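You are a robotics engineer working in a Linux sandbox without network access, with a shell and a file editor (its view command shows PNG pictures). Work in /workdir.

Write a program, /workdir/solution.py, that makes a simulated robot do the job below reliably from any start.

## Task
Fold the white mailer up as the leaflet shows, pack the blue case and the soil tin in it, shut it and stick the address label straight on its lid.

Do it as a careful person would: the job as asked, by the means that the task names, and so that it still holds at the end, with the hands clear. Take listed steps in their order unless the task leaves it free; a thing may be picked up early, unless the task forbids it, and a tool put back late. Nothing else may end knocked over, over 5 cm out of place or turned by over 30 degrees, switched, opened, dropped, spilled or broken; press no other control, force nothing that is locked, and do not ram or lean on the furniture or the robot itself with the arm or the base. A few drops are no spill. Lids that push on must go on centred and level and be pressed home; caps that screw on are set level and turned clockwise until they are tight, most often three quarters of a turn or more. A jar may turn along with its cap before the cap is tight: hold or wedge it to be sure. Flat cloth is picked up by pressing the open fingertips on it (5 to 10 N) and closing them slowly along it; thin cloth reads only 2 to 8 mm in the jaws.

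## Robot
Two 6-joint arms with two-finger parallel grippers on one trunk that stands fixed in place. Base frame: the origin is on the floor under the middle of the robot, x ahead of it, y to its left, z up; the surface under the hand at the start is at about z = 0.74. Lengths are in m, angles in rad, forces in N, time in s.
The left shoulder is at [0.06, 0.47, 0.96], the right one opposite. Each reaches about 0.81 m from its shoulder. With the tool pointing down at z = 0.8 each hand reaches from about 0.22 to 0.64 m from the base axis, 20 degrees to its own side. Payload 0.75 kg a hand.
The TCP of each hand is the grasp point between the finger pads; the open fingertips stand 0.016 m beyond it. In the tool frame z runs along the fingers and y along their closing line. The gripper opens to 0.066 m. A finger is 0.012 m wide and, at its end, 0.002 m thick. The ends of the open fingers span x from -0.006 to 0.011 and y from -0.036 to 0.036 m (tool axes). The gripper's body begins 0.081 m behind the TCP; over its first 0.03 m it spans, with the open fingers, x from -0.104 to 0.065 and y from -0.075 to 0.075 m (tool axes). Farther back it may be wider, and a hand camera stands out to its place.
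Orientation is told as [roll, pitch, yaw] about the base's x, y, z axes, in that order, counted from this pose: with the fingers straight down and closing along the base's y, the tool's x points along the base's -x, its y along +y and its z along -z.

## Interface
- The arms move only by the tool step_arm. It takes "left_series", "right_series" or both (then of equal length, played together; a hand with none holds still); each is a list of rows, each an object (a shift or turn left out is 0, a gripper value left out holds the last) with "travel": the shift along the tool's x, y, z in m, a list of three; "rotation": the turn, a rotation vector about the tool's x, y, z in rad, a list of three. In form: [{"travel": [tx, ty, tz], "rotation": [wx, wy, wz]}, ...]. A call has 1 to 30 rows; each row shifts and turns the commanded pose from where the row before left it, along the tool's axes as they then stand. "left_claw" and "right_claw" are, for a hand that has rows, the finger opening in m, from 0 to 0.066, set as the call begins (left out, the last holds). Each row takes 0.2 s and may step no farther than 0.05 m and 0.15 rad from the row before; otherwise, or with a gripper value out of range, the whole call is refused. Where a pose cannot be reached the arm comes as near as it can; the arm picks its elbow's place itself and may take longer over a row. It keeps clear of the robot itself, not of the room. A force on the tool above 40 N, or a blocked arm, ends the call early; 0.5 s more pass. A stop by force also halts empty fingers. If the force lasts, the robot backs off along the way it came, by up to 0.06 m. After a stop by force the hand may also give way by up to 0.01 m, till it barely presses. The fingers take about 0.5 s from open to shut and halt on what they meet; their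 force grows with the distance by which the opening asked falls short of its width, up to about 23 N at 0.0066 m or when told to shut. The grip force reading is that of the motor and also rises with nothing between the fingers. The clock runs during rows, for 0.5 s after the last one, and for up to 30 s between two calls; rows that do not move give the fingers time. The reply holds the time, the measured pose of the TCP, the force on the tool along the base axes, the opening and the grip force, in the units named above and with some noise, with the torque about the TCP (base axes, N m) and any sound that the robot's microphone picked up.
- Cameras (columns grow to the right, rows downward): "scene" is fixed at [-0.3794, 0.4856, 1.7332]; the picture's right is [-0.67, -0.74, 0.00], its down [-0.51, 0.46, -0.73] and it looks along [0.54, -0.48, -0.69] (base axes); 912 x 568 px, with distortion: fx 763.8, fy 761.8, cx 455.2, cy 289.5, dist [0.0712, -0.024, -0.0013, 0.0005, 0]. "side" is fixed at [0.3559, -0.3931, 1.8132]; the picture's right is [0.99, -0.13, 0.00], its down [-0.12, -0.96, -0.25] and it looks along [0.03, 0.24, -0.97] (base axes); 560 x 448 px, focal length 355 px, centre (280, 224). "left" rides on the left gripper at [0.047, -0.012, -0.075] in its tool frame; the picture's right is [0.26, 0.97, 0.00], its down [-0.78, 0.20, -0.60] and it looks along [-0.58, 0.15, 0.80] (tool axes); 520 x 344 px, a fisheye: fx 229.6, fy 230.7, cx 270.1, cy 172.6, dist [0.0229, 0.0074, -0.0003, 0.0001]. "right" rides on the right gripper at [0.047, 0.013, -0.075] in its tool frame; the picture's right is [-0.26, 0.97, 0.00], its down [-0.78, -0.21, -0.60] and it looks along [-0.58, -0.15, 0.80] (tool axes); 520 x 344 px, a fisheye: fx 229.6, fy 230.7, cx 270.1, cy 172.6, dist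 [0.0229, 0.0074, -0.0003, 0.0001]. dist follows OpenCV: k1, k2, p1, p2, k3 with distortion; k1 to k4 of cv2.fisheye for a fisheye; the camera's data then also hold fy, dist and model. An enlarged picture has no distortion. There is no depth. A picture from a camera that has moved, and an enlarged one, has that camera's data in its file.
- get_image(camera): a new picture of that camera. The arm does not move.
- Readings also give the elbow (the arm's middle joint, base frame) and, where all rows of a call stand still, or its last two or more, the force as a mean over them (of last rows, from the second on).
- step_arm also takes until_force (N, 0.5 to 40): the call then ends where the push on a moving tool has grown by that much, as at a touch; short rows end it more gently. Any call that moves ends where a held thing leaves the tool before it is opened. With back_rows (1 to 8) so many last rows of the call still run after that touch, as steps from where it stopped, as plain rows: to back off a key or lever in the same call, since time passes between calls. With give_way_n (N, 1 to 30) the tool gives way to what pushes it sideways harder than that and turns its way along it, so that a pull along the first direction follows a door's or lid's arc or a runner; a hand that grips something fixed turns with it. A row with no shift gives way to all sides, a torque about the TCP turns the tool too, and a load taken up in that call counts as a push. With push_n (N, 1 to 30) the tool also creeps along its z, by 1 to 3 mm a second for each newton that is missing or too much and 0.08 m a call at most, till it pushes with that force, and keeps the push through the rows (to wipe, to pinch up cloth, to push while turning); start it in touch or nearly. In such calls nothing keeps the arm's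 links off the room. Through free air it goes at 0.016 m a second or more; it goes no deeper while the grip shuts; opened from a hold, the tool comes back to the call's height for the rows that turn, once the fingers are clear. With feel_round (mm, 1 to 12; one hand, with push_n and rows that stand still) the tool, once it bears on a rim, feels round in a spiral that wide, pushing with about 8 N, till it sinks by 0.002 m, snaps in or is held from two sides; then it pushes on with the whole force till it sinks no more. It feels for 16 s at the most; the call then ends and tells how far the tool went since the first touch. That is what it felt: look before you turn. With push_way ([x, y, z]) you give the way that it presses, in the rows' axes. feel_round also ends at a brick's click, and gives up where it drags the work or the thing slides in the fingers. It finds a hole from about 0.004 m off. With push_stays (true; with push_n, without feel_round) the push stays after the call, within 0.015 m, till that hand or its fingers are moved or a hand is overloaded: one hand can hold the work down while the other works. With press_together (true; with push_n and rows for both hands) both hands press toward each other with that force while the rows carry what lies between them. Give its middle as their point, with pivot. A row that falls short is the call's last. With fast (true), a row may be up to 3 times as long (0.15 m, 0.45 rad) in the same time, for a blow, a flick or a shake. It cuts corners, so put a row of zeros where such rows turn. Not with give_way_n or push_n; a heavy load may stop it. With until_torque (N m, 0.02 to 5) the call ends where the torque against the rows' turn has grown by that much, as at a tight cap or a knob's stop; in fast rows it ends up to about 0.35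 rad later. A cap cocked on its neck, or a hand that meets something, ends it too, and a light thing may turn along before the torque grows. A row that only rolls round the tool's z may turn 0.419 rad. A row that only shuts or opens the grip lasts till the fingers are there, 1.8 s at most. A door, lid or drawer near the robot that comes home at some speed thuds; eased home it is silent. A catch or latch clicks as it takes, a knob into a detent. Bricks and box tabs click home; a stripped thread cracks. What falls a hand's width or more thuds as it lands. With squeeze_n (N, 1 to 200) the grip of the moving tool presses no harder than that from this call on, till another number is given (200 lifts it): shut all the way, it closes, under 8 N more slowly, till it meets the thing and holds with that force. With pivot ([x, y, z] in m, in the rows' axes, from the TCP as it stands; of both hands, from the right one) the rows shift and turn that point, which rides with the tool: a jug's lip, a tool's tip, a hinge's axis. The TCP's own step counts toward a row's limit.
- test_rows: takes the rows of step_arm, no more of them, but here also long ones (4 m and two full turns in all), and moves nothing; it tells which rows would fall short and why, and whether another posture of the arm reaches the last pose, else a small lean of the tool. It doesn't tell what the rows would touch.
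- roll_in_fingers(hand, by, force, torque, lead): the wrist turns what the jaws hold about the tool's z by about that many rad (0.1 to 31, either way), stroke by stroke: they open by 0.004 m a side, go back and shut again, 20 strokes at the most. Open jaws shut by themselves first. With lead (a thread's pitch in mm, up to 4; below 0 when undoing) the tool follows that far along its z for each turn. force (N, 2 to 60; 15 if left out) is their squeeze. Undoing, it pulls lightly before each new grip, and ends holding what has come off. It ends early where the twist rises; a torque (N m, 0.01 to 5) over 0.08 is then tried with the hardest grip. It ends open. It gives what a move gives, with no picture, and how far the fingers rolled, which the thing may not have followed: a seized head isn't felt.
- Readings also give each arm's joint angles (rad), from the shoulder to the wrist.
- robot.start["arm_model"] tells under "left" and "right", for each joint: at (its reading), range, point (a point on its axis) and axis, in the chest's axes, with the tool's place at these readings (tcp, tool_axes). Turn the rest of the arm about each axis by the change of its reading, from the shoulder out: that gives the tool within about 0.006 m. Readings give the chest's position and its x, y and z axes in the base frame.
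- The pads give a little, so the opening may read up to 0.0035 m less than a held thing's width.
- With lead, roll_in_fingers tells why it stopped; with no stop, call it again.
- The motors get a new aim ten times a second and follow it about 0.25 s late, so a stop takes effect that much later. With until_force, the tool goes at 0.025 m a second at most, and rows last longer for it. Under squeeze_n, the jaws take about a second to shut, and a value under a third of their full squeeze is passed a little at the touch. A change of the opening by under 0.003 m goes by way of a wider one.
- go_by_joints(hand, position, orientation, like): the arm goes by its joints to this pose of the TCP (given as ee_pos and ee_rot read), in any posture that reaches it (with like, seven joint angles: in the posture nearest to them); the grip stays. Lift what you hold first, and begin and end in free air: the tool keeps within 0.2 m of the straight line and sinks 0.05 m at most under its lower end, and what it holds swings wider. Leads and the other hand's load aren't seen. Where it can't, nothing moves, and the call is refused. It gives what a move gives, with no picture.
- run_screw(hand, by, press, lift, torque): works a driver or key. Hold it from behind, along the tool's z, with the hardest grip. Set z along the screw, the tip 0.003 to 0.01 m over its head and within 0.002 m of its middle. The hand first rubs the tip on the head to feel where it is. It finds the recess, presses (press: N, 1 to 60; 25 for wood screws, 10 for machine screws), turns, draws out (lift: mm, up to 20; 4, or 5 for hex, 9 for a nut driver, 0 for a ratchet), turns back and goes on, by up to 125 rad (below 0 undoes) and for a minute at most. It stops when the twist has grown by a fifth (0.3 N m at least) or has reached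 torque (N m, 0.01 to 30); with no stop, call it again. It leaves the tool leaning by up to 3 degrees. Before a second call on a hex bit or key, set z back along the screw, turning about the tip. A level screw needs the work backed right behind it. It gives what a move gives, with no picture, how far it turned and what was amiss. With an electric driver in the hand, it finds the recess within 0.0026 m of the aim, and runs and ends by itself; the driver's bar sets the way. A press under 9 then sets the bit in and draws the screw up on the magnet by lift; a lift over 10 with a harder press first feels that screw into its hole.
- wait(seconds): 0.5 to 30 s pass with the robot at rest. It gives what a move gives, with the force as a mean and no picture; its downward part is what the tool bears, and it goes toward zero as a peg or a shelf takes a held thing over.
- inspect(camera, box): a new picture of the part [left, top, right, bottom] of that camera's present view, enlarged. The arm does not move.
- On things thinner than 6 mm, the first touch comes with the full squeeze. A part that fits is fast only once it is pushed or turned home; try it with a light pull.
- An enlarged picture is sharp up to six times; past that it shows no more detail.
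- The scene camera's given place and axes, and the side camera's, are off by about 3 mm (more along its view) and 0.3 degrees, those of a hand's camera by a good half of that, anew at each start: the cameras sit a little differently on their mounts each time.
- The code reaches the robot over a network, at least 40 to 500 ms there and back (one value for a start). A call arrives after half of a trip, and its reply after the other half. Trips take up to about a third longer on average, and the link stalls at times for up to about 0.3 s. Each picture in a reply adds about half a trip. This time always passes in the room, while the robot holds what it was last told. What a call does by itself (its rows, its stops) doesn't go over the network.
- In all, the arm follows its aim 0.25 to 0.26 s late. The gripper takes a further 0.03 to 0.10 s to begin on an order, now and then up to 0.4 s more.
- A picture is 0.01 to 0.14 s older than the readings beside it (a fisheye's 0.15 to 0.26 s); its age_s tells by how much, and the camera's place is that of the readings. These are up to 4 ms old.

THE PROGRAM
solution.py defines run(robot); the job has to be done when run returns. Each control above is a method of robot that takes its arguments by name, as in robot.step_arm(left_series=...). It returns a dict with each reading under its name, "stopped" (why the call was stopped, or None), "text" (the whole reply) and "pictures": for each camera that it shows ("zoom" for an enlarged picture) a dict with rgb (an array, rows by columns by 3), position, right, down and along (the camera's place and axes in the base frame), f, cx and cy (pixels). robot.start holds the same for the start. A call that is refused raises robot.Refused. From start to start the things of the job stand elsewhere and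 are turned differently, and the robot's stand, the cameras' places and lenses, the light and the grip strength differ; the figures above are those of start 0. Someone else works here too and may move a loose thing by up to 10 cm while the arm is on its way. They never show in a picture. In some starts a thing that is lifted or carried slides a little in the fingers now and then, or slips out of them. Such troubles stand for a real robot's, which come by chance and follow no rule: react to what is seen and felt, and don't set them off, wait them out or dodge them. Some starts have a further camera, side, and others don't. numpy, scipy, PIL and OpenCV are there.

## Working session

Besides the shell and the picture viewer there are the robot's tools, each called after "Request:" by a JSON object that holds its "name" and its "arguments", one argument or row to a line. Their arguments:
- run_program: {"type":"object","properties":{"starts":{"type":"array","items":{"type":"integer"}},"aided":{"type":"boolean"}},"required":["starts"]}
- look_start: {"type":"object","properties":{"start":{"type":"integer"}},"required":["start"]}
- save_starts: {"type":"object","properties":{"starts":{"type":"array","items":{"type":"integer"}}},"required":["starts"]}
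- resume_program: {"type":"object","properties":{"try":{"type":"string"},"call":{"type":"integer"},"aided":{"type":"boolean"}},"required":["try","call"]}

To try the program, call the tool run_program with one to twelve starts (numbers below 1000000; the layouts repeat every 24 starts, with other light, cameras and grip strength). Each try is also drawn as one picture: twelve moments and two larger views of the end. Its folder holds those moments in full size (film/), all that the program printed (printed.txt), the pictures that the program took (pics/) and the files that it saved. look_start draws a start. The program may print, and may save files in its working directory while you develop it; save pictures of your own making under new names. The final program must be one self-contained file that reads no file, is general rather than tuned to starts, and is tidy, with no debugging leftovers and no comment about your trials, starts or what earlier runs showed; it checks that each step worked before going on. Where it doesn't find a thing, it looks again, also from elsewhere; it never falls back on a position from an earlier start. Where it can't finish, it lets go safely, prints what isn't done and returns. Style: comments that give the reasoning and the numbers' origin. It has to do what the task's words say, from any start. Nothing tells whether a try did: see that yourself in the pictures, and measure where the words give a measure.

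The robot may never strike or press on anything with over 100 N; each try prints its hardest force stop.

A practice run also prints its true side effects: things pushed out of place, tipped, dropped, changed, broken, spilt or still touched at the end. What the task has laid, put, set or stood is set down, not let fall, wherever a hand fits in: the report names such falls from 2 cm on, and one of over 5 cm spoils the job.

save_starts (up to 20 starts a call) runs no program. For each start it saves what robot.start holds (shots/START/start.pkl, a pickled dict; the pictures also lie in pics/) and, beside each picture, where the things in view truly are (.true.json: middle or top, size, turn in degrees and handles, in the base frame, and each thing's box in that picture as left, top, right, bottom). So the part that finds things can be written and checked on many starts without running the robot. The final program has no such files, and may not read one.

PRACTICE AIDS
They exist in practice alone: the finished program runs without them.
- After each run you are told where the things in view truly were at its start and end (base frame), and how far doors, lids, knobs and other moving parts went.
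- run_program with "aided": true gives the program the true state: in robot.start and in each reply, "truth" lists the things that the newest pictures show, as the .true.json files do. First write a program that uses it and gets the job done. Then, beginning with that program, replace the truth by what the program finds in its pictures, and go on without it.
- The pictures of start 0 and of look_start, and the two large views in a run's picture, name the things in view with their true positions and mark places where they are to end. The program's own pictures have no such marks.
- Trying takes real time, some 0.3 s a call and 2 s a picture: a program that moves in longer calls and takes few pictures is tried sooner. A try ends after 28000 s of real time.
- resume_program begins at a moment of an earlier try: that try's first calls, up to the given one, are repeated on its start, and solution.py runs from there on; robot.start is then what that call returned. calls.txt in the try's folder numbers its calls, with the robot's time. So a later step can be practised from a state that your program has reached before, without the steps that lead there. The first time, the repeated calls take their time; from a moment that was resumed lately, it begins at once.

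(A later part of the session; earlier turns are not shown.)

```bash
cd /workdir; cat src/p5*.py
```

```text
# ---------------------------------------------------------------------------------------------
# Motion
# ---------------------------------------------------------------------------------------------

class Ground:
    """How high things may stand on and round the table, on a grid in the room."""

    CELL, CORNER, SIZE = 5.0, np.array([50.0, -750.0]), (170, 300)

    def __init__(self):
        self.cells = np.c_[self.CORNER + self.CELL * grid(*map(np.arange, self.SIZE)), np.zeros(np.prod(self.SIZE))]
        self.table = np.ones(self.SIZE, np.uint8)
        self.settle(self.unseen())

    def unseen(self):
        """What is not known to be free counts as low in the hands' reach, and as tall beyond it."""
        return np.where(self.cells[:, 0] > 620, 330.0, 85.0)

    def carve(self, views, mailer, case, label):
        """A cell is free if it shows green in some picture, lies under the blank or is off the table."""
        free = cKDTree(mailer.points()).query(self.cells, distance_upper_bound=8)[0] < 8
        for view in views:
            near = np.linalg.norm(self.cells - view.pose().p, axis=1) < (450 if view.camera.hand else np.inf)
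            free |= near & (view.sample(self.cells, view.green)[0] > 0.6)
        free, speck = free.reshape(self.SIZE).astype(np.uint8), np.ones((3, 3))
        _, patches = cv2.connectedComponents(cv2.morphologyEx(free, cv2.MORPH_OPEN, speck))
        largest = patches == 1 + np.bincount(patches.ravel())[1:].argmax()
        self.table = cv2.fillConvexPoly(np.zeros_like(free), cv2.convexHull(cv2.findNonZero(largest.astype(np.uint8))), 1)
        taken = cv2.erode(self.table, speck, iterations=3) & (1 - free)
        taken = cv2.morphologyEx(taken, cv2.MORPH_OPEN, speck, iterations=3).ravel()
        heights = np.where(np.linalg.norm(self.cells - case.frame.p, axis=1) < 155, BOARD + case.size[2], self.unseen())
        # The feeder is a block 120 mm square, with its middle 41 mm behind the label's.
        feeder = np.abs(label.frame.inverse()(self.cells)[:, :2] - (0, 41)).max(1)
        self.settle(np.where(feeder < 100, FEEDER * (feeder < 60), taken * heights))

    def settle(self, heights):
        """Takes over heights, adds the robot's own plate, and widens all by a margin of 10 mm."""
        heights = np.where(self.cells[:, 0] < 162, np.maximum(heights, 100), heights)
        self.heights = cv2.dilate(heights.reshape(self.SIZE), cv2.getStructuringElement(cv2.MORPH_ELLIPSE, (5, 5)))

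    def cell(self, points):
        cell = np.clip(np.rint((points[..., :2] - self.CORNER) / self.CELL).astype(int), 0, np.subtract(self.SIZE, 1))
        return cell[..., 0], cell[..., 1]

    def above(self, points):
        """How far points lie over what may stand there."""
        return points[..., 2] - self.heights[self.cell(points)]


class Slipped(Setback):
    """What the hand held has left it."""


Load = namedtuple("Load", "hand thing taken points")        # the hand's pose on taking it; points in its frame


class Rig:
    """The hands and the cameras. Moves are given in `frame`, which is mostly the mailer's."""

    def __init__(self, robot):
        self.robot, self.frame = robot, Pose()
        self.hands = {s: Hand(robot.start, s) for s in SIDES}
        self.cameras = {hand.name: Camera(hand) for hand in self.hands.values()}
        self.wide = {}      # the fixed cameras' whole pictures
        for name, picture in robot.start["pictures"].items():
            if name not in self.cameras:
                self.cameras[name] = Camera()
                self.wide[name] = View(picture, self.cameras[name])
        self.ground = Ground()
        self.mailer = Shape(mailer_panels(), CARD, x=380)
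        self.case, self.tin, self.label = loose_things()
        self.load = None
        self.clicks = self.attempt = 0
        self.squared = self.wiped = False

    def goal(self, hand):
        return self.frame.inverse() @ hand.goal

    def where(self, hand):
        return self.frame.inverse() @ hand.pose()

    def go(self, *moves, step=30, swing=6.3, hold=0, **options):
        """Moves the hands together along straight lines: `step` mm and `swing` degrees a row."""
        paths = {}
        for move in moves:
            path = [move.hand.goal]
            for pose in move.poses:
                path += path[-1].line(self.frame @ pose, step, swing)
            paths[move] = stack(path)
        count = max(1, *(len(path.p) - 1 for path in paths.values()))
        self.follow(paths, np.r_[sweep(0, 1, 1 / (count - 0.5)), np.ones(hold)], **options)

    def follow(self, paths, times, ramp=False, squeeze=None, free=False):
        """Plays paths at the given shares of their length. With `ramp`, pushes change gradually."""
        aims, orders = {}, {"squeeze_n": squeeze} if squeeze else {}
        for (hand, _, claw, push, contact), path in paths.items():
            if hand.leeway(path).min() < min(-5, hand.leeway(path[0]) - 1):
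                raise Setback(f"the {hand.name} hand cannot reach")
            q = np.transpose([np.interp(times, np.linspace(0, 1, len(path.p)), joint) for joint in hand.joints(path).T])
            before, hand.push = hand.push, hand.push if push is None else self.frame.R @ push
            aims[hand] = hand.aims(q, [before + (hand.push - before) * (u if ramp else 1) for u in times], contact)
            hand.goal = path[-1]
            if claw is not None:
                hand.claw, orders[hand.name + "_claw"] = claw, claw / 1e3
        self.play(aims, orders)
        for hand in aims if free else ():
            hand.learn()

    def play(self, aims, orders):
        """Sends the aims as rows, within step_arm's limits of 50 mm, 0.15 rad and 30 rows."""
        rows, at = [], [hand.aim for hand in aims]
        for poses in zip(*aims.values()):
            count = max(len(a.line(b, 45, 8.4)) for a, b in zip(at, poses))
            rows += zip(*[[Pose(a.p + u * (b.p - a.p), a.R @ rotation(u * rotvec(a.R.T @ b.R)))
                           for u in np.arange(1, count + 1) / count] for a, b in zip(at, poses)])
            at = poses
        for first in range(0, len(rows), 30):
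            for hand, poses in zip(aims, zip(*rows[first:first + 30])):
                steps = [(a @ Pose(-TIP)).inverse() @ b @ Pose(-TIP) for a, b in zip((hand.aim,) + poses, poses)]
                orders[hand.name + "_series"] = [dict(travel=list(s.p / 1e3), rotation=list(rotvec(s.R))) for s in steps]
                hand.aim = poses[-1]
            try:
                reply = self.note(self.robot.step_arm(**orders))
            except self.robot.Refused as refusal:
                reply = dict(self.note(self.robot.wait(seconds=0.5)), stopped=str(refusal))
            stop = reply["stopped"] or next((line for line in reply["text"].splitlines()
                                             if "out of reach" in line or "would meet" in line), None)
            if stop and "held thing" in stop and not self.load:
                # Card that slides off a fingertip ends the call too, and does no harm.
                done = first + int(re.search(r"row (\d+)", stop)[1]) - 1
                for hand in aims:
                    hand.aim, hand.aim_known = hand.told, False
                return self.play(dict(zip(aims, zip(*rows[min(done, len(rows) - 1):]))), orders)
            if stop:
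                for hand in aims:
                    hand.rest()
                raise (Slipped if "held thing" in stop else Setback)(stop)

    def note(self, reply):
        for hand in self.hands.values():
            hand.read(reply)
        self.clicks += sum(line.count("click") for line in reply["text"].splitlines() if "heard" in line)
        return reply

    def wait(self, seconds):
        self.note(self.robot.wait(seconds=seconds))

    def arrive(self, *moves, within=1.5, **options):
        """A move through free air, corrected until the hands truly stand at its end."""
        self.go(*moves, free=True, **options)
        for _ in range(2):
            late = [move.hand for move in moves if np.linalg.norm(move.hand.pose().p - move.hand.goal.p) > within]
            if late:
                self.go(*[hand.to() for hand in late], free=True, hold=1)

    def fly(self, hand, pose, claw=None):
        """Takes a hand to a pose by its joints, the shortest way that keeps clear of everything."""
        other, start, end = self.hands[-hand.side], hand.goal, self.frame @ pose
        body = np.vstack([gripper_points(hand.gap)[::2], gripper_points(hand.gap if claw is None else claw)[1::2],
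                          self.load.points if self.load and self.load.hand is hand else ZERO])
        things = cKDTree(np.vstack([self.mailer.points(), other.pose()(gripper_points(other.gap))]))
        routes = [[]] + [via for h in (50, 100, 170) for via in ([start + h * Z], [end + h * Z], [start + h * Z, end + h * Z])]
        routes += [[start + h * Z, self.parking(hand), end + h * Z] for h in (0, 60, 130)]
        best = (-np.inf, None)
        for via in routes:
            if via and hand.leeway(stack(via)).min() < 0:
                continue
            path = self.joint_path(hand, stack([start, *via, end]))
            points = path(body)
            gaps = np.minimum(things.query(points, distance_upper_bound=30)[0], self.ground.above(points)).min(1)
            # 20 mm allow for the arm's lag and sag; less will do near ends that lie nearer themselves.
            need = np.minimum.reduce([gaps[i] + 0.25 * np.linalg.norm(path.p - path.p[i], axis=1) for i in (0, -1)])
            spare = (gaps - np.minimum(need, 20)).min()
            if spare > best[0]:
                best = (spare, path)
            if spare > -2:
                break
        rows = int(np.ceil((len(best[1].p) - 1) / 2))
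        times = np.r_[np.arange(1, rows), rows - 0.4, rows - 0.1, rows] / rows        # easing out
        self.follow({hand.to(claw=claw, push=ZERO): best[1]}, times, free=True)
        if not hand.aim_known:
            self.take_aim(hand, hand.aim)

    def take_aim(self, hand, pose):
        """Rows are relative, so only a move by the joints makes sure where the robot aims."""
        tcp = pose @ Pose(-TIP)
        try:
            reply = self.robot.go_by_joints(hand=hand.name, position=list((tcp.p + TABLE) / 1e3), like=hand.posture,
                                            orientation=list(Rotation.from_matrix(tcp.R @ DOWN).as_euler("xyz")))
        except self.robot.Refused:
            return
        if self.note(reply)["stopped"]:
            hand.rest()
        else:
            hand.aim, hand.aim_known = pose, True

    @staticmethod
    def joint_path(hand, corners):
        """Poses half a row apart, with the joints moving evenly and resting at each corner."""
        corners, q = hand.joints(corners), []
        for a, b in zip(corners, corners[1:]):
            rough = hand.chain(np.linspace(a, b, 9))[0]
            turns = np.linalg.norm(rotvec(np.swapaxes(rough.R[1:], 1, 2) @ rough.R[:-1]), axis=1)
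            rows = 8 * max(np.linalg.norm(np.diff(rough.p, axis=0), axis=1).max() / 40, turns.max() / 0.135)
            q += [a] + list(np.linspace(a, b, 2 * int(rows) + 3))
        return hand.chain(np.array(q))[0]

    @staticmethod
    def parking(hand):
        """Out to the hand's own side, high over the low things and out of the cameras' way."""
        return Pose((330, -350 * hand.side, 190), tool(-Z, Y, X))

    def park(self, hand):
        self.fly(hand, self.frame.inverse() @ self.parking(hand), claw=66)

    def withdraw(self):
        """Takes the hands that are over the mailer out to their sides, where they hide little."""
        for s, hand in self.hands.items():
            at = self.goal(hand)
            aside = Pose((210 * s, np.clip(at.p[1], -20, 20), 170), at.R)
            if s * at.p[0] < 200 or at.p[2] < 120:
                if hand.leeway(self.frame @ aside) > 5 and at.R[2, 2] < -0.8 and self.frame.R[1, 0] < -0.7:
                    self.fly(hand, aside)
                else:
                    self.park(hand)

    def picture(self, name):
        return View(self.robot.get_image(camera=name)["pictures"][name], self.cameras[name])

    def zoom(self, name, points):
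        """An enlarged picture of what lies round some points, or None if they are out of view."""
        wide = self.wide[name]
        pixels, size = wide.pixels(points), np.array(wide.rgb.shape[1::-1])
        low, high = np.clip([pixels.min(0) - 25, pixels.max(0) + 25], 0, size).astype(int)
        if (high - low).min() < 20:
            return None
        reply = self.robot.inspect(camera=name, box=[*low.tolist(), *high.tolist()])
        return View(reply["pictures"]["zoom"], self.cameras[name])

    def look(self, *creases, hands=()):
        """Measures the mailer's place and some creases. In doubt, all cameras search farther round."""
        views = [self.zoom("scene", self.mailer.points())] + [self.picture(hand.name) for hand in hands]
        for span in (0, 140):
            views = [view for view in views if view]
            mailer = locate(views, self.mailer, span, 40) if span else self.mailer.but({})
            spreads = dict(x=15, y=15, yaw=5)
            fit(views, mailer, spreads, (15, 8, 4))
            for crease in creases:
                scan(views, mailer, crease)
            fit(views, mailer, {**spreads, **dict.fromkeys(creases, 5)}, (6, 4, 3))
            found, shown = agreement(views, mailer)
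            if found > max(0.45 * shown, 30):
                self.mailer, self.frame = mailer, mailer.frame()
                return
            views = views[:1] + [self.picture(name) for name in self.cameras]
        raise Setback("the mailer is not to be seen where it was")

    def approach(self, *moves, creases=()):
        """Flies hands to poses just short of the mailer and looks again: it may have been moved."""
        before = self.frame
        for move in moves:
            self.fly(move.hand, move.poses[0], move.claw)
        self.look(*creases, hands=[move.hand for move in moves])
        self.require(np.abs((before.inverse() @ self.frame)(100 * np.eye(3)) - 100 * np.eye(3)).max() < 15,
                     "the mailer has moved")
        self.arrive(*moves)

    def expect(self, angles):
        self.mailer = self.mailer.but(angles)

    def require(self, condition, trouble):
        if not condition:
            raise Setback(trouble)
```

```bash
cd /workdir; cat src/p6*.py
```

```text
# ---------------------------------------------------------------------------------------------
# Folding the tray. Places are in the mailer's frame and follow from the blank's outline.
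# ---------------------------------------------------------------------------------------------

# A flap that lies on the table: the place on its crease where it is worked, the way and the
# distance to its edge, the side for the gripper's bulky mount, and the way the hand may slant.
Flap = namedtuple("Flap", "name hinge out length bulk aside")
FRONT = {s: Flap("front", np.array([42 * s, -59, 1.5]), -Y, 58.3, s * X, s * X) for s in SIDES}
BACK_EAR = {s: Flap(("back ear", s), np.array([90 * s, 82, 1.5]), s * X, 56.3, Y, -Y) for s in SIDES}
INNER = {s: Flap(("inner", s), np.array([158 * s, 0, 1.5]), s * X, 58.0, Y, -Y) for s in SIDES}


def lean(side, out=0, forward=0, closing=X, bulk=-Y):
    """Tool axes for fingers that point down, with the hand leaning out to its side and forward."""
    return turn(X, forward) @ turn(Y, side * out) @ tool(-Z, closing, bulk)


def on(rig, panel, point, angles=None):
    """A panel's frame at a point of it, as it stands or with some creases at other angles."""
    return rig.mailer.but(angles or {}).folds()[panel] @ Pose(point)


def hover(move, height=70):
    return move.hand.to(move.poses[0] + height * Z, claw=move.claw)


def press(rig, *moves):
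    """Down onto the card: quickly to 8 mm over it, then gently until the hands push as told."""
    rig.go(*[hover(move, 8) for move in moves])
    rig.go(*moves, step=4, hold=1)
    # Where the card lies lower than reckoned, a hand has spent some of its push on the way there.
    sunk = {move.hand: rig.goal(move.hand).p[2] - rig.where(move.hand).p[2] for move in moves if move.push}
    if max(sunk.values(), default=0) > 1.5:
        rig.go(*[hand.to(rig.goal(hand) + -depth * Z) for hand, depth in sunk.items() if depth > 0], hold=1)


def lift(rig, *hands, height=75):
    rig.go(*[hand.to(rig.goal(hand) + 10 * Z, rig.goal(hand) + height * Z, push=ZERO) for hand in hands])


def grasp(rig, *moves):
    """Along the fingers onto the card, and shut."""
    rig.arrive(*[move.hand.to(*move.poses) for move in moves], step=18, within=3)
    rig.go(*[move.hand.to(claw=0) for move in moves], hold=3, squeeze=200)
    # The pads give, so 3 mm of card read about 1.8 mm and empty jaws 0.
    rig.require(all(move.hand.gap > 0.8 for move in moves), "the fingers missed the card")


def holding(rig, side, x, y, gap, force=12):
    """A crease is stronger than the blank is heavy, so the idle hand pins the floor to the table."""
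    R = lean(side, 27, closing=Y, bulk=side * X)
    return rig.hands[side].to(fingertip((x, y, CARD), R, ZERO, gap), claw=gap, push=-force * Z)


def across(flap, tilt, slant):
    """Tool axes with the jaws across a flap, leaning toward its edge and, off the mount, along it."""
    return turn(np.cross(Z, flap.out), tilt) @ turn(np.cross(Z, flap.aside), slant) @ tool(-Z, flap.out, flap.bulk)


def prise(rig, side, flap, slant=0, pinch=6.5):
    """Lifts a flap's edge off the table, where no finger gets under it.

    One fingertip presses just inside the crease. The other pinches the 3 mm edge against it, and
    the hand tips over the pressing one. A tilt of 2.8 degrees over the 68 mm between the tips lets
    the second just touch the table; further tries vary it. A stiffer crease needs a harder `pinch`,
    and the first tip has to press harder still, or it slides. The flap comes to rest about 10 mm up.
    """
    hand = rig.hands[side]
    tilt, pinch = 2.8 + (0, -0.5, 0.6, -1)[rig.attempt % 4], pinch + rig.attempt
    heel = flap.hinge + (flap.length - 63) * flap.out + 1.5 * Z

    def at(gap, raised=0):
        return fingertip(heel, across(flap, tilt - raised, slant * raised / 36), -flap.out, gap)

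    pressing = partial(hand.to, push=-(3.5 + 1.15 * pinch) * Z, contact=at(62).inverse()(heel))
    rig.approach(hand.to(at(66) + 40 * Z, claw=66))
    rig.go(hand.to(at(66) + 4 * Z), step=12)
    rig.go(pressing(at(66)), step=2, hold=1)
    rig.go(pressing(at(57), claw=40), step=2, hold=4, squeeze=pinch)
    rig.go(pressing(*[at(57, raised) for raised in sweep(0, 36, 6)]))
    caught = hand.gap > 46
    rig.go(hand.to(at(57, 36) + 3 * Z, claw=min(hand.gap + 8, 66), push=ZERO), hold=1, squeeze=200)
    rig.go(hand.to(at(57, 36).back(25) + 13 * Z, at(66) + 55 * Z), step=15)
    rig.require(caught, "the edge slipped from the fingertip")
    rig.expect({flap.name: 10})


def fold_over(rig, flap, holder, most, dwell, slant=0, last_tilt=25, stiffness=0):
    """Gets a fingertip under a prised flap and sweeps it over to the angle `most`.

    `stiffness` is the crease's, in N mm per degree of its elastic bend. The soft arms are told the
    force that this gives, and the holder most of its counterpart, so that the blank stays put.
    """
    hand, radius = rig.hands[-holder.hand.side], flap.length - 13

    def at(angle, gap, beyond=0):
        # Up to 60 degrees the tip keeps 9 mm inside the flap's edge and 11 mm under it.
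        place = flap.length * polar(flap.out, Z, angle) + (beyond - 9) * flap.out - 11 * Z
        place = flap.hinge + (place if angle <= 60 else radius * polar(flap.out, Z, angle) + beyond * flap.out)
        tilt = np.interp(angle, (90, most), (10, last_tilt))
        return fingertip(np.maximum(place, (-np.inf, -np.inf, 1.5)), across(flap, tilt, slant), flap.out, gap)

    def push(poses, angle, gap, share=1, **options):
        force = share * stiffness * (9 + 0.42 * angle) / radius * polar(Z, -flap.out, angle)
        rig.go(hand.to(*poses, claw=gap, push=force), holder.hand.to(push=holder.push - 0.6 * force * (1, 1, 0)),
               ramp=True, **options)

    first = np.clip(rig.mailer[flap.name], 10, 80)
    rig.approach(hover(holder), hand.to(at(first, 50, 16) + 60 * Z, claw=50))
    press(rig, holder)
    press(rig, hand.to(at(first, 50, 16)))
    if first < 50:
        push([at(a, 50) for a in (first, *sweep(first, 50, 10))], 50, 50, step=9)
    push([at(a, 50) for a in sweep(max(first, 50), 90, 10)], 90, 50, step=9)
    # Past upright the jaws narrow, to keep the leading finger off the floor.
    push([at(a, 26) for a in (95, *sweep(95, 125, 12))], 125, 26, step=12)
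    push([at(a, 26) for a in sweep(125, most, 10)], most, 26, step=10, hold=2)
    if dwell:
        rig.wait(dwell)
    push([at(a, 26) for a in sweep(most, 75, 15)], 75, 26, share=0, step=18)
    rig.expect({flap.name: 84})
    rig.go(hand.to(at(75, 26, 12) + 40 * Z))
    lift(rig, holder.hand)


def fold_back_ear(rig, s):
    holder = rig.hands[-s].to(Pose((-72 * s, 20, 3.5), lean(-s, 22, bulk=Y)), claw=0, push=-9 * Z)
    fold_over(rig, BACK_EAR[s], holder, most=165, dwell=0)


def fold_front(rig, s):
    """The ears' roots meet the floor at 144 degrees; a long dwell makes up for the smaller bend."""
    fold_over(rig, FRONT[s], holding(rig, -s, -40 * s, 16, 10, 18), most=138, dwell=15, slant=12, last_tilt=14, stiffness=4.9)


def fold_front_ear(rig, s):
    """A push would only tip the standing wall, so the ear is gripped from above and twisted in."""
    hand, holder, first = rig.hands[s], holding(rig, -s, -25 * s, 50, 30), rig.mailer["front ear", s]

    def at(angle):
        return about(np.array([90 * s, -62, 0]), Z, s * angle) @ Pose((132 * s, -62, 36), tool(-Z, Y, s * X))

    rig.approach(hover(holder), hand.to(at(first) + 50 * Z, claw=30))
    press(rig, holder)
    grasp(rig, hand.to(at(first)))
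    rig.go(hand.to(*[at(a) for a in sweep(first, 150, 7.5)]), swing=8, hold=15)
    rig.go(hand.to(*[at(a) for a in sweep(150, 88, 7.8)]), swing=8)
    rig.go(hand.to(claw=20), hold=1)
    rig.expect({("front ear", s): 85})
    lift(rig, hand, height=55)
    lift(rig, holder.hand, height=100)


def raise_back(rig, s):
    """A hand cranks the back wall up by the ear on its side, and keeps hold of it.

    This wall carries the lid and cannot be overfolded, so it has to be held until the first side
    wall locks it. Up to 45 degrees the hand turns with the wall. Then it would meet the robot, so
    the grip is eased and the ear pivots between the pads.
    """
    hand, ear = rig.hands[s], ("back ear", s)
    holder = rig.hands[-s].to(Pose((-32 * s, 0, 3.5), lean(-s, 17, 10)), claw=0, push=-17 * Z)

    def at(angle):
        forward = np.interp(angle, (0, 45, 88), (-8, 37, 25))
        return (on(rig, ear, (127.5 * s, 97.5, 1.5), {"back": angle, ear: 83})
                @ Pose(R=turn(Y, 90 * s) @ lean(s, 0, forward - angle)))

    def crank(start, end, force):
        force = force * polar(Z, -Y, end + 45)
        rig.go(hand.to(*[at(a) for a in sweep(start, end, 8)], push=force),
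               holder.hand.to(push=holder.push - 0.7 * force * Y), step=6, ramp=True)

    angle = np.clip(rig.mailer["back"], 0, 60)
    rig.approach(hover(holder, 85), hand.to(at(angle).back(50), claw=36))
    press(rig, holder)
    grasp(rig, hand.to(at(angle)))
    # The crease's 350 N mm act on a lever of 54 mm; while the grip is rigid, it bears a third of them.
    for end, force in ((12, 4.4), (45, 4.4), (66, 6.5), (88, 5.5)):
        if end == 66:
            rig.go(hand.to(claw=0), squeeze=11, hold=2)
        if end > angle:
            crank(angle, end, force)
            angle = end
    rig.expect({"back": 87, ear: 84})
    for _ in range(4):
        rig.look("back")
        if abs(rig.mailer["back"] - 87) < 3:
            break
        angle += np.clip(87 - rig.mailer["back"], -8, 8)
        rig.go(hand.to(at(angle)), step=4, hold=1)
    rig.require(78 < rig.mailer["back"] < 96, "the back wall did not come up")
    # The hand stays where it truly is, or it would drag the mailer off when the other lets go.
    rig.go(hand.to(Pose(rig.where(hand).p, rig.goal(hand).R), claw=0), squeeze=200, hold=2)
    start = rig.goal(holder.hand)
    rig.go(holder.hand.to(start + 10 * Z, start + (-12 * s, -5, 66), start + (-130 * s, -15, 80), push=ZERO),
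           hand.to(push=-6 * Z), ramp=True)
    # Turned in a little, the ear no longer pivots.
    rig.go(hand.to(about(np.array([90 * s, 59, 0]), Z, -12 * s) @ rig.goal(hand)), hold=2)
    rig.expect({ear: 95})
    rig.look()


def roll(rig, s):
    """Rolls a side wall up, over the ears and down again, until its two tabs click into the floor.

    A first sweep with the outer fingertip bends all three creases. In a second, the inner one
    hooks the wall's edge and draws it down while the outer finger backs the wall, and the jaws
    squeeze it upright low down, where they have the most leverage.
    """
    hand, clicks = rig.hands[s], rig.clicks

    def at(x, z, out, toward=0, gap=0, y=-18):
        return fingertip((s * x, y, z), lean(s, out, max(5, 14 + y / 2)), toward * s * X, gap)

    def outer(gap, out, *places, push=None):
        return hand.to(*[at(x, z, out, 1, gap) for x, z in places], claw=gap, push=push)

    def inner(gap, out, *places):
        return hand.to(*[at(x, z, out, -1, gap) for x, z in places], claw=gap)

    def first_sweep():
        rig.approach(outer(50, 10, (223, 80)))
        press(rig, outer(50, 10, (223, 1.5)))
        rig.go(outer(50, 10, (210, 2), (203, 18), (194, 30), (178, 50)), step=9)
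        rig.go(outer(50, 10, (158, 66), (130, 77), (102, 81)), step=12)
        # Of the two creases at the top only the weaker would give, unless the push comes close to
        # them: there the lower one has half as much leverage again.
        rig.go(outer(60, 20, (88, 79), (79, 74), (73, 66), push=(-2 * s, 0, -3)), step=6, hold=4, ramp=True)
        rig.go(outer(60, 20, (85, 95), (115, 135), (200, 140), push=ZERO))
        rig.go(inner(66, 20, (160, 125), (155, 82)))
        rig.go(inner(66, 20, (120, 85), (85, 88), (62, 84), (50, 74)), step=12)

    def gather():
        """A wall that has sprung open again is only pushed back upright."""
        rig.approach(outer(66, 30, (160, 100)))
        rig.go(outer(66, 30, (160, 45)))
        rig.go(outer(66, 30, (100, 45)), step=10)

    def tuck_in():
        for gap, out, x, z in ((58, 18, 46, 60), (52, 12, 48, 46), (44, 5, 55, 33), (38, 0, 59, 20), (32, 0, 65, 12)):
            rig.go(inner(gap, out, (x, z)), step=7)
        rig.go(hand.to(at(88, 13, 0), claw=0), step=3, hold=2, squeeze=200)
        rig.expect({**rolled_wall(s), ("front ear", s): 90, ("back ear", s): 90, "front": 84})
        # Under a lighter squeeze the fingers wipe the inner wall down, so that the tabs catch in the slots.
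        rig.go(hand.to(claw=0), squeeze=13, hold=1)
        rig.go(hand.to(at(89, 7, 0), push=-17 * Z), step=1, hold=2, ramp=True)
        rig.go(hand.to(at(89, 9, 0), claw=14, push=ZERO), hold=2, squeeze=200)
        rig.go(hand.to(at(89.5, 72, 0), claw=22), step=25)

    for attempt in range(3):
        (gather if attempt or rig.mailer["inner", s] > 50 else first_sweep)()
        tuck_in()
        for y, force in ((-18, 10), (-31, 14), (15, 14)):
            if rig.clicks < clicks + 2:
                rig.go(hand.to(at(88, 70, 0, y=y), claw=3), hold=1)
                rig.go(hand.to(at(88, 60, 0, y=y), push=-force * Z), step=3, hold=2)
                rig.go(hand.to(at(88, 75, 0, y=y), push=ZERO))
        if rig.clicks > clicks:
            return
        rig.expect(side_wall(s, 52, 33, 73))
    rig.expect(rolled_wall(s))


def side_grip(rig, s, forward=5):
    """Where a hand grips a rolled side wall to hold the tray."""
    return rig.hands[s].to(Pose((89.5 * s, -18, 38), lean(s, 0, forward)), claw=28)


def hold_side(rig, move):
    grasp(rig, move)
    rig.go(move.hand.to(push=-8 * Z), hold=1)


def let_go(rig, hand, gap=28, back=50):
    rig.go(hand.to(claw=gap, push=ZERO), hold=2, squeeze=200)
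    rig.go(hand.to(rig.goal(hand).back(back)), step=20)


def open_sides(rig):
    return [s for s in SIDES if rig.mailer["outer", s] < 82]


def roll_first(rig, s):
    raise_back(rig, -s)
    roll(rig, s)
    let_go(rig, rig.hands[-s], back=60)
    rig.expect({"back": 84, ("back ear", -s): 86})


def roll_second(rig):
    s = open_sides(rig)[0]
    holder = side_grip(rig, -s)
    rig.approach(hover(holder, 45))
    hold_side(rig, holder)
    roll(rig, s)
    let_go(rig, holder.hand)
```

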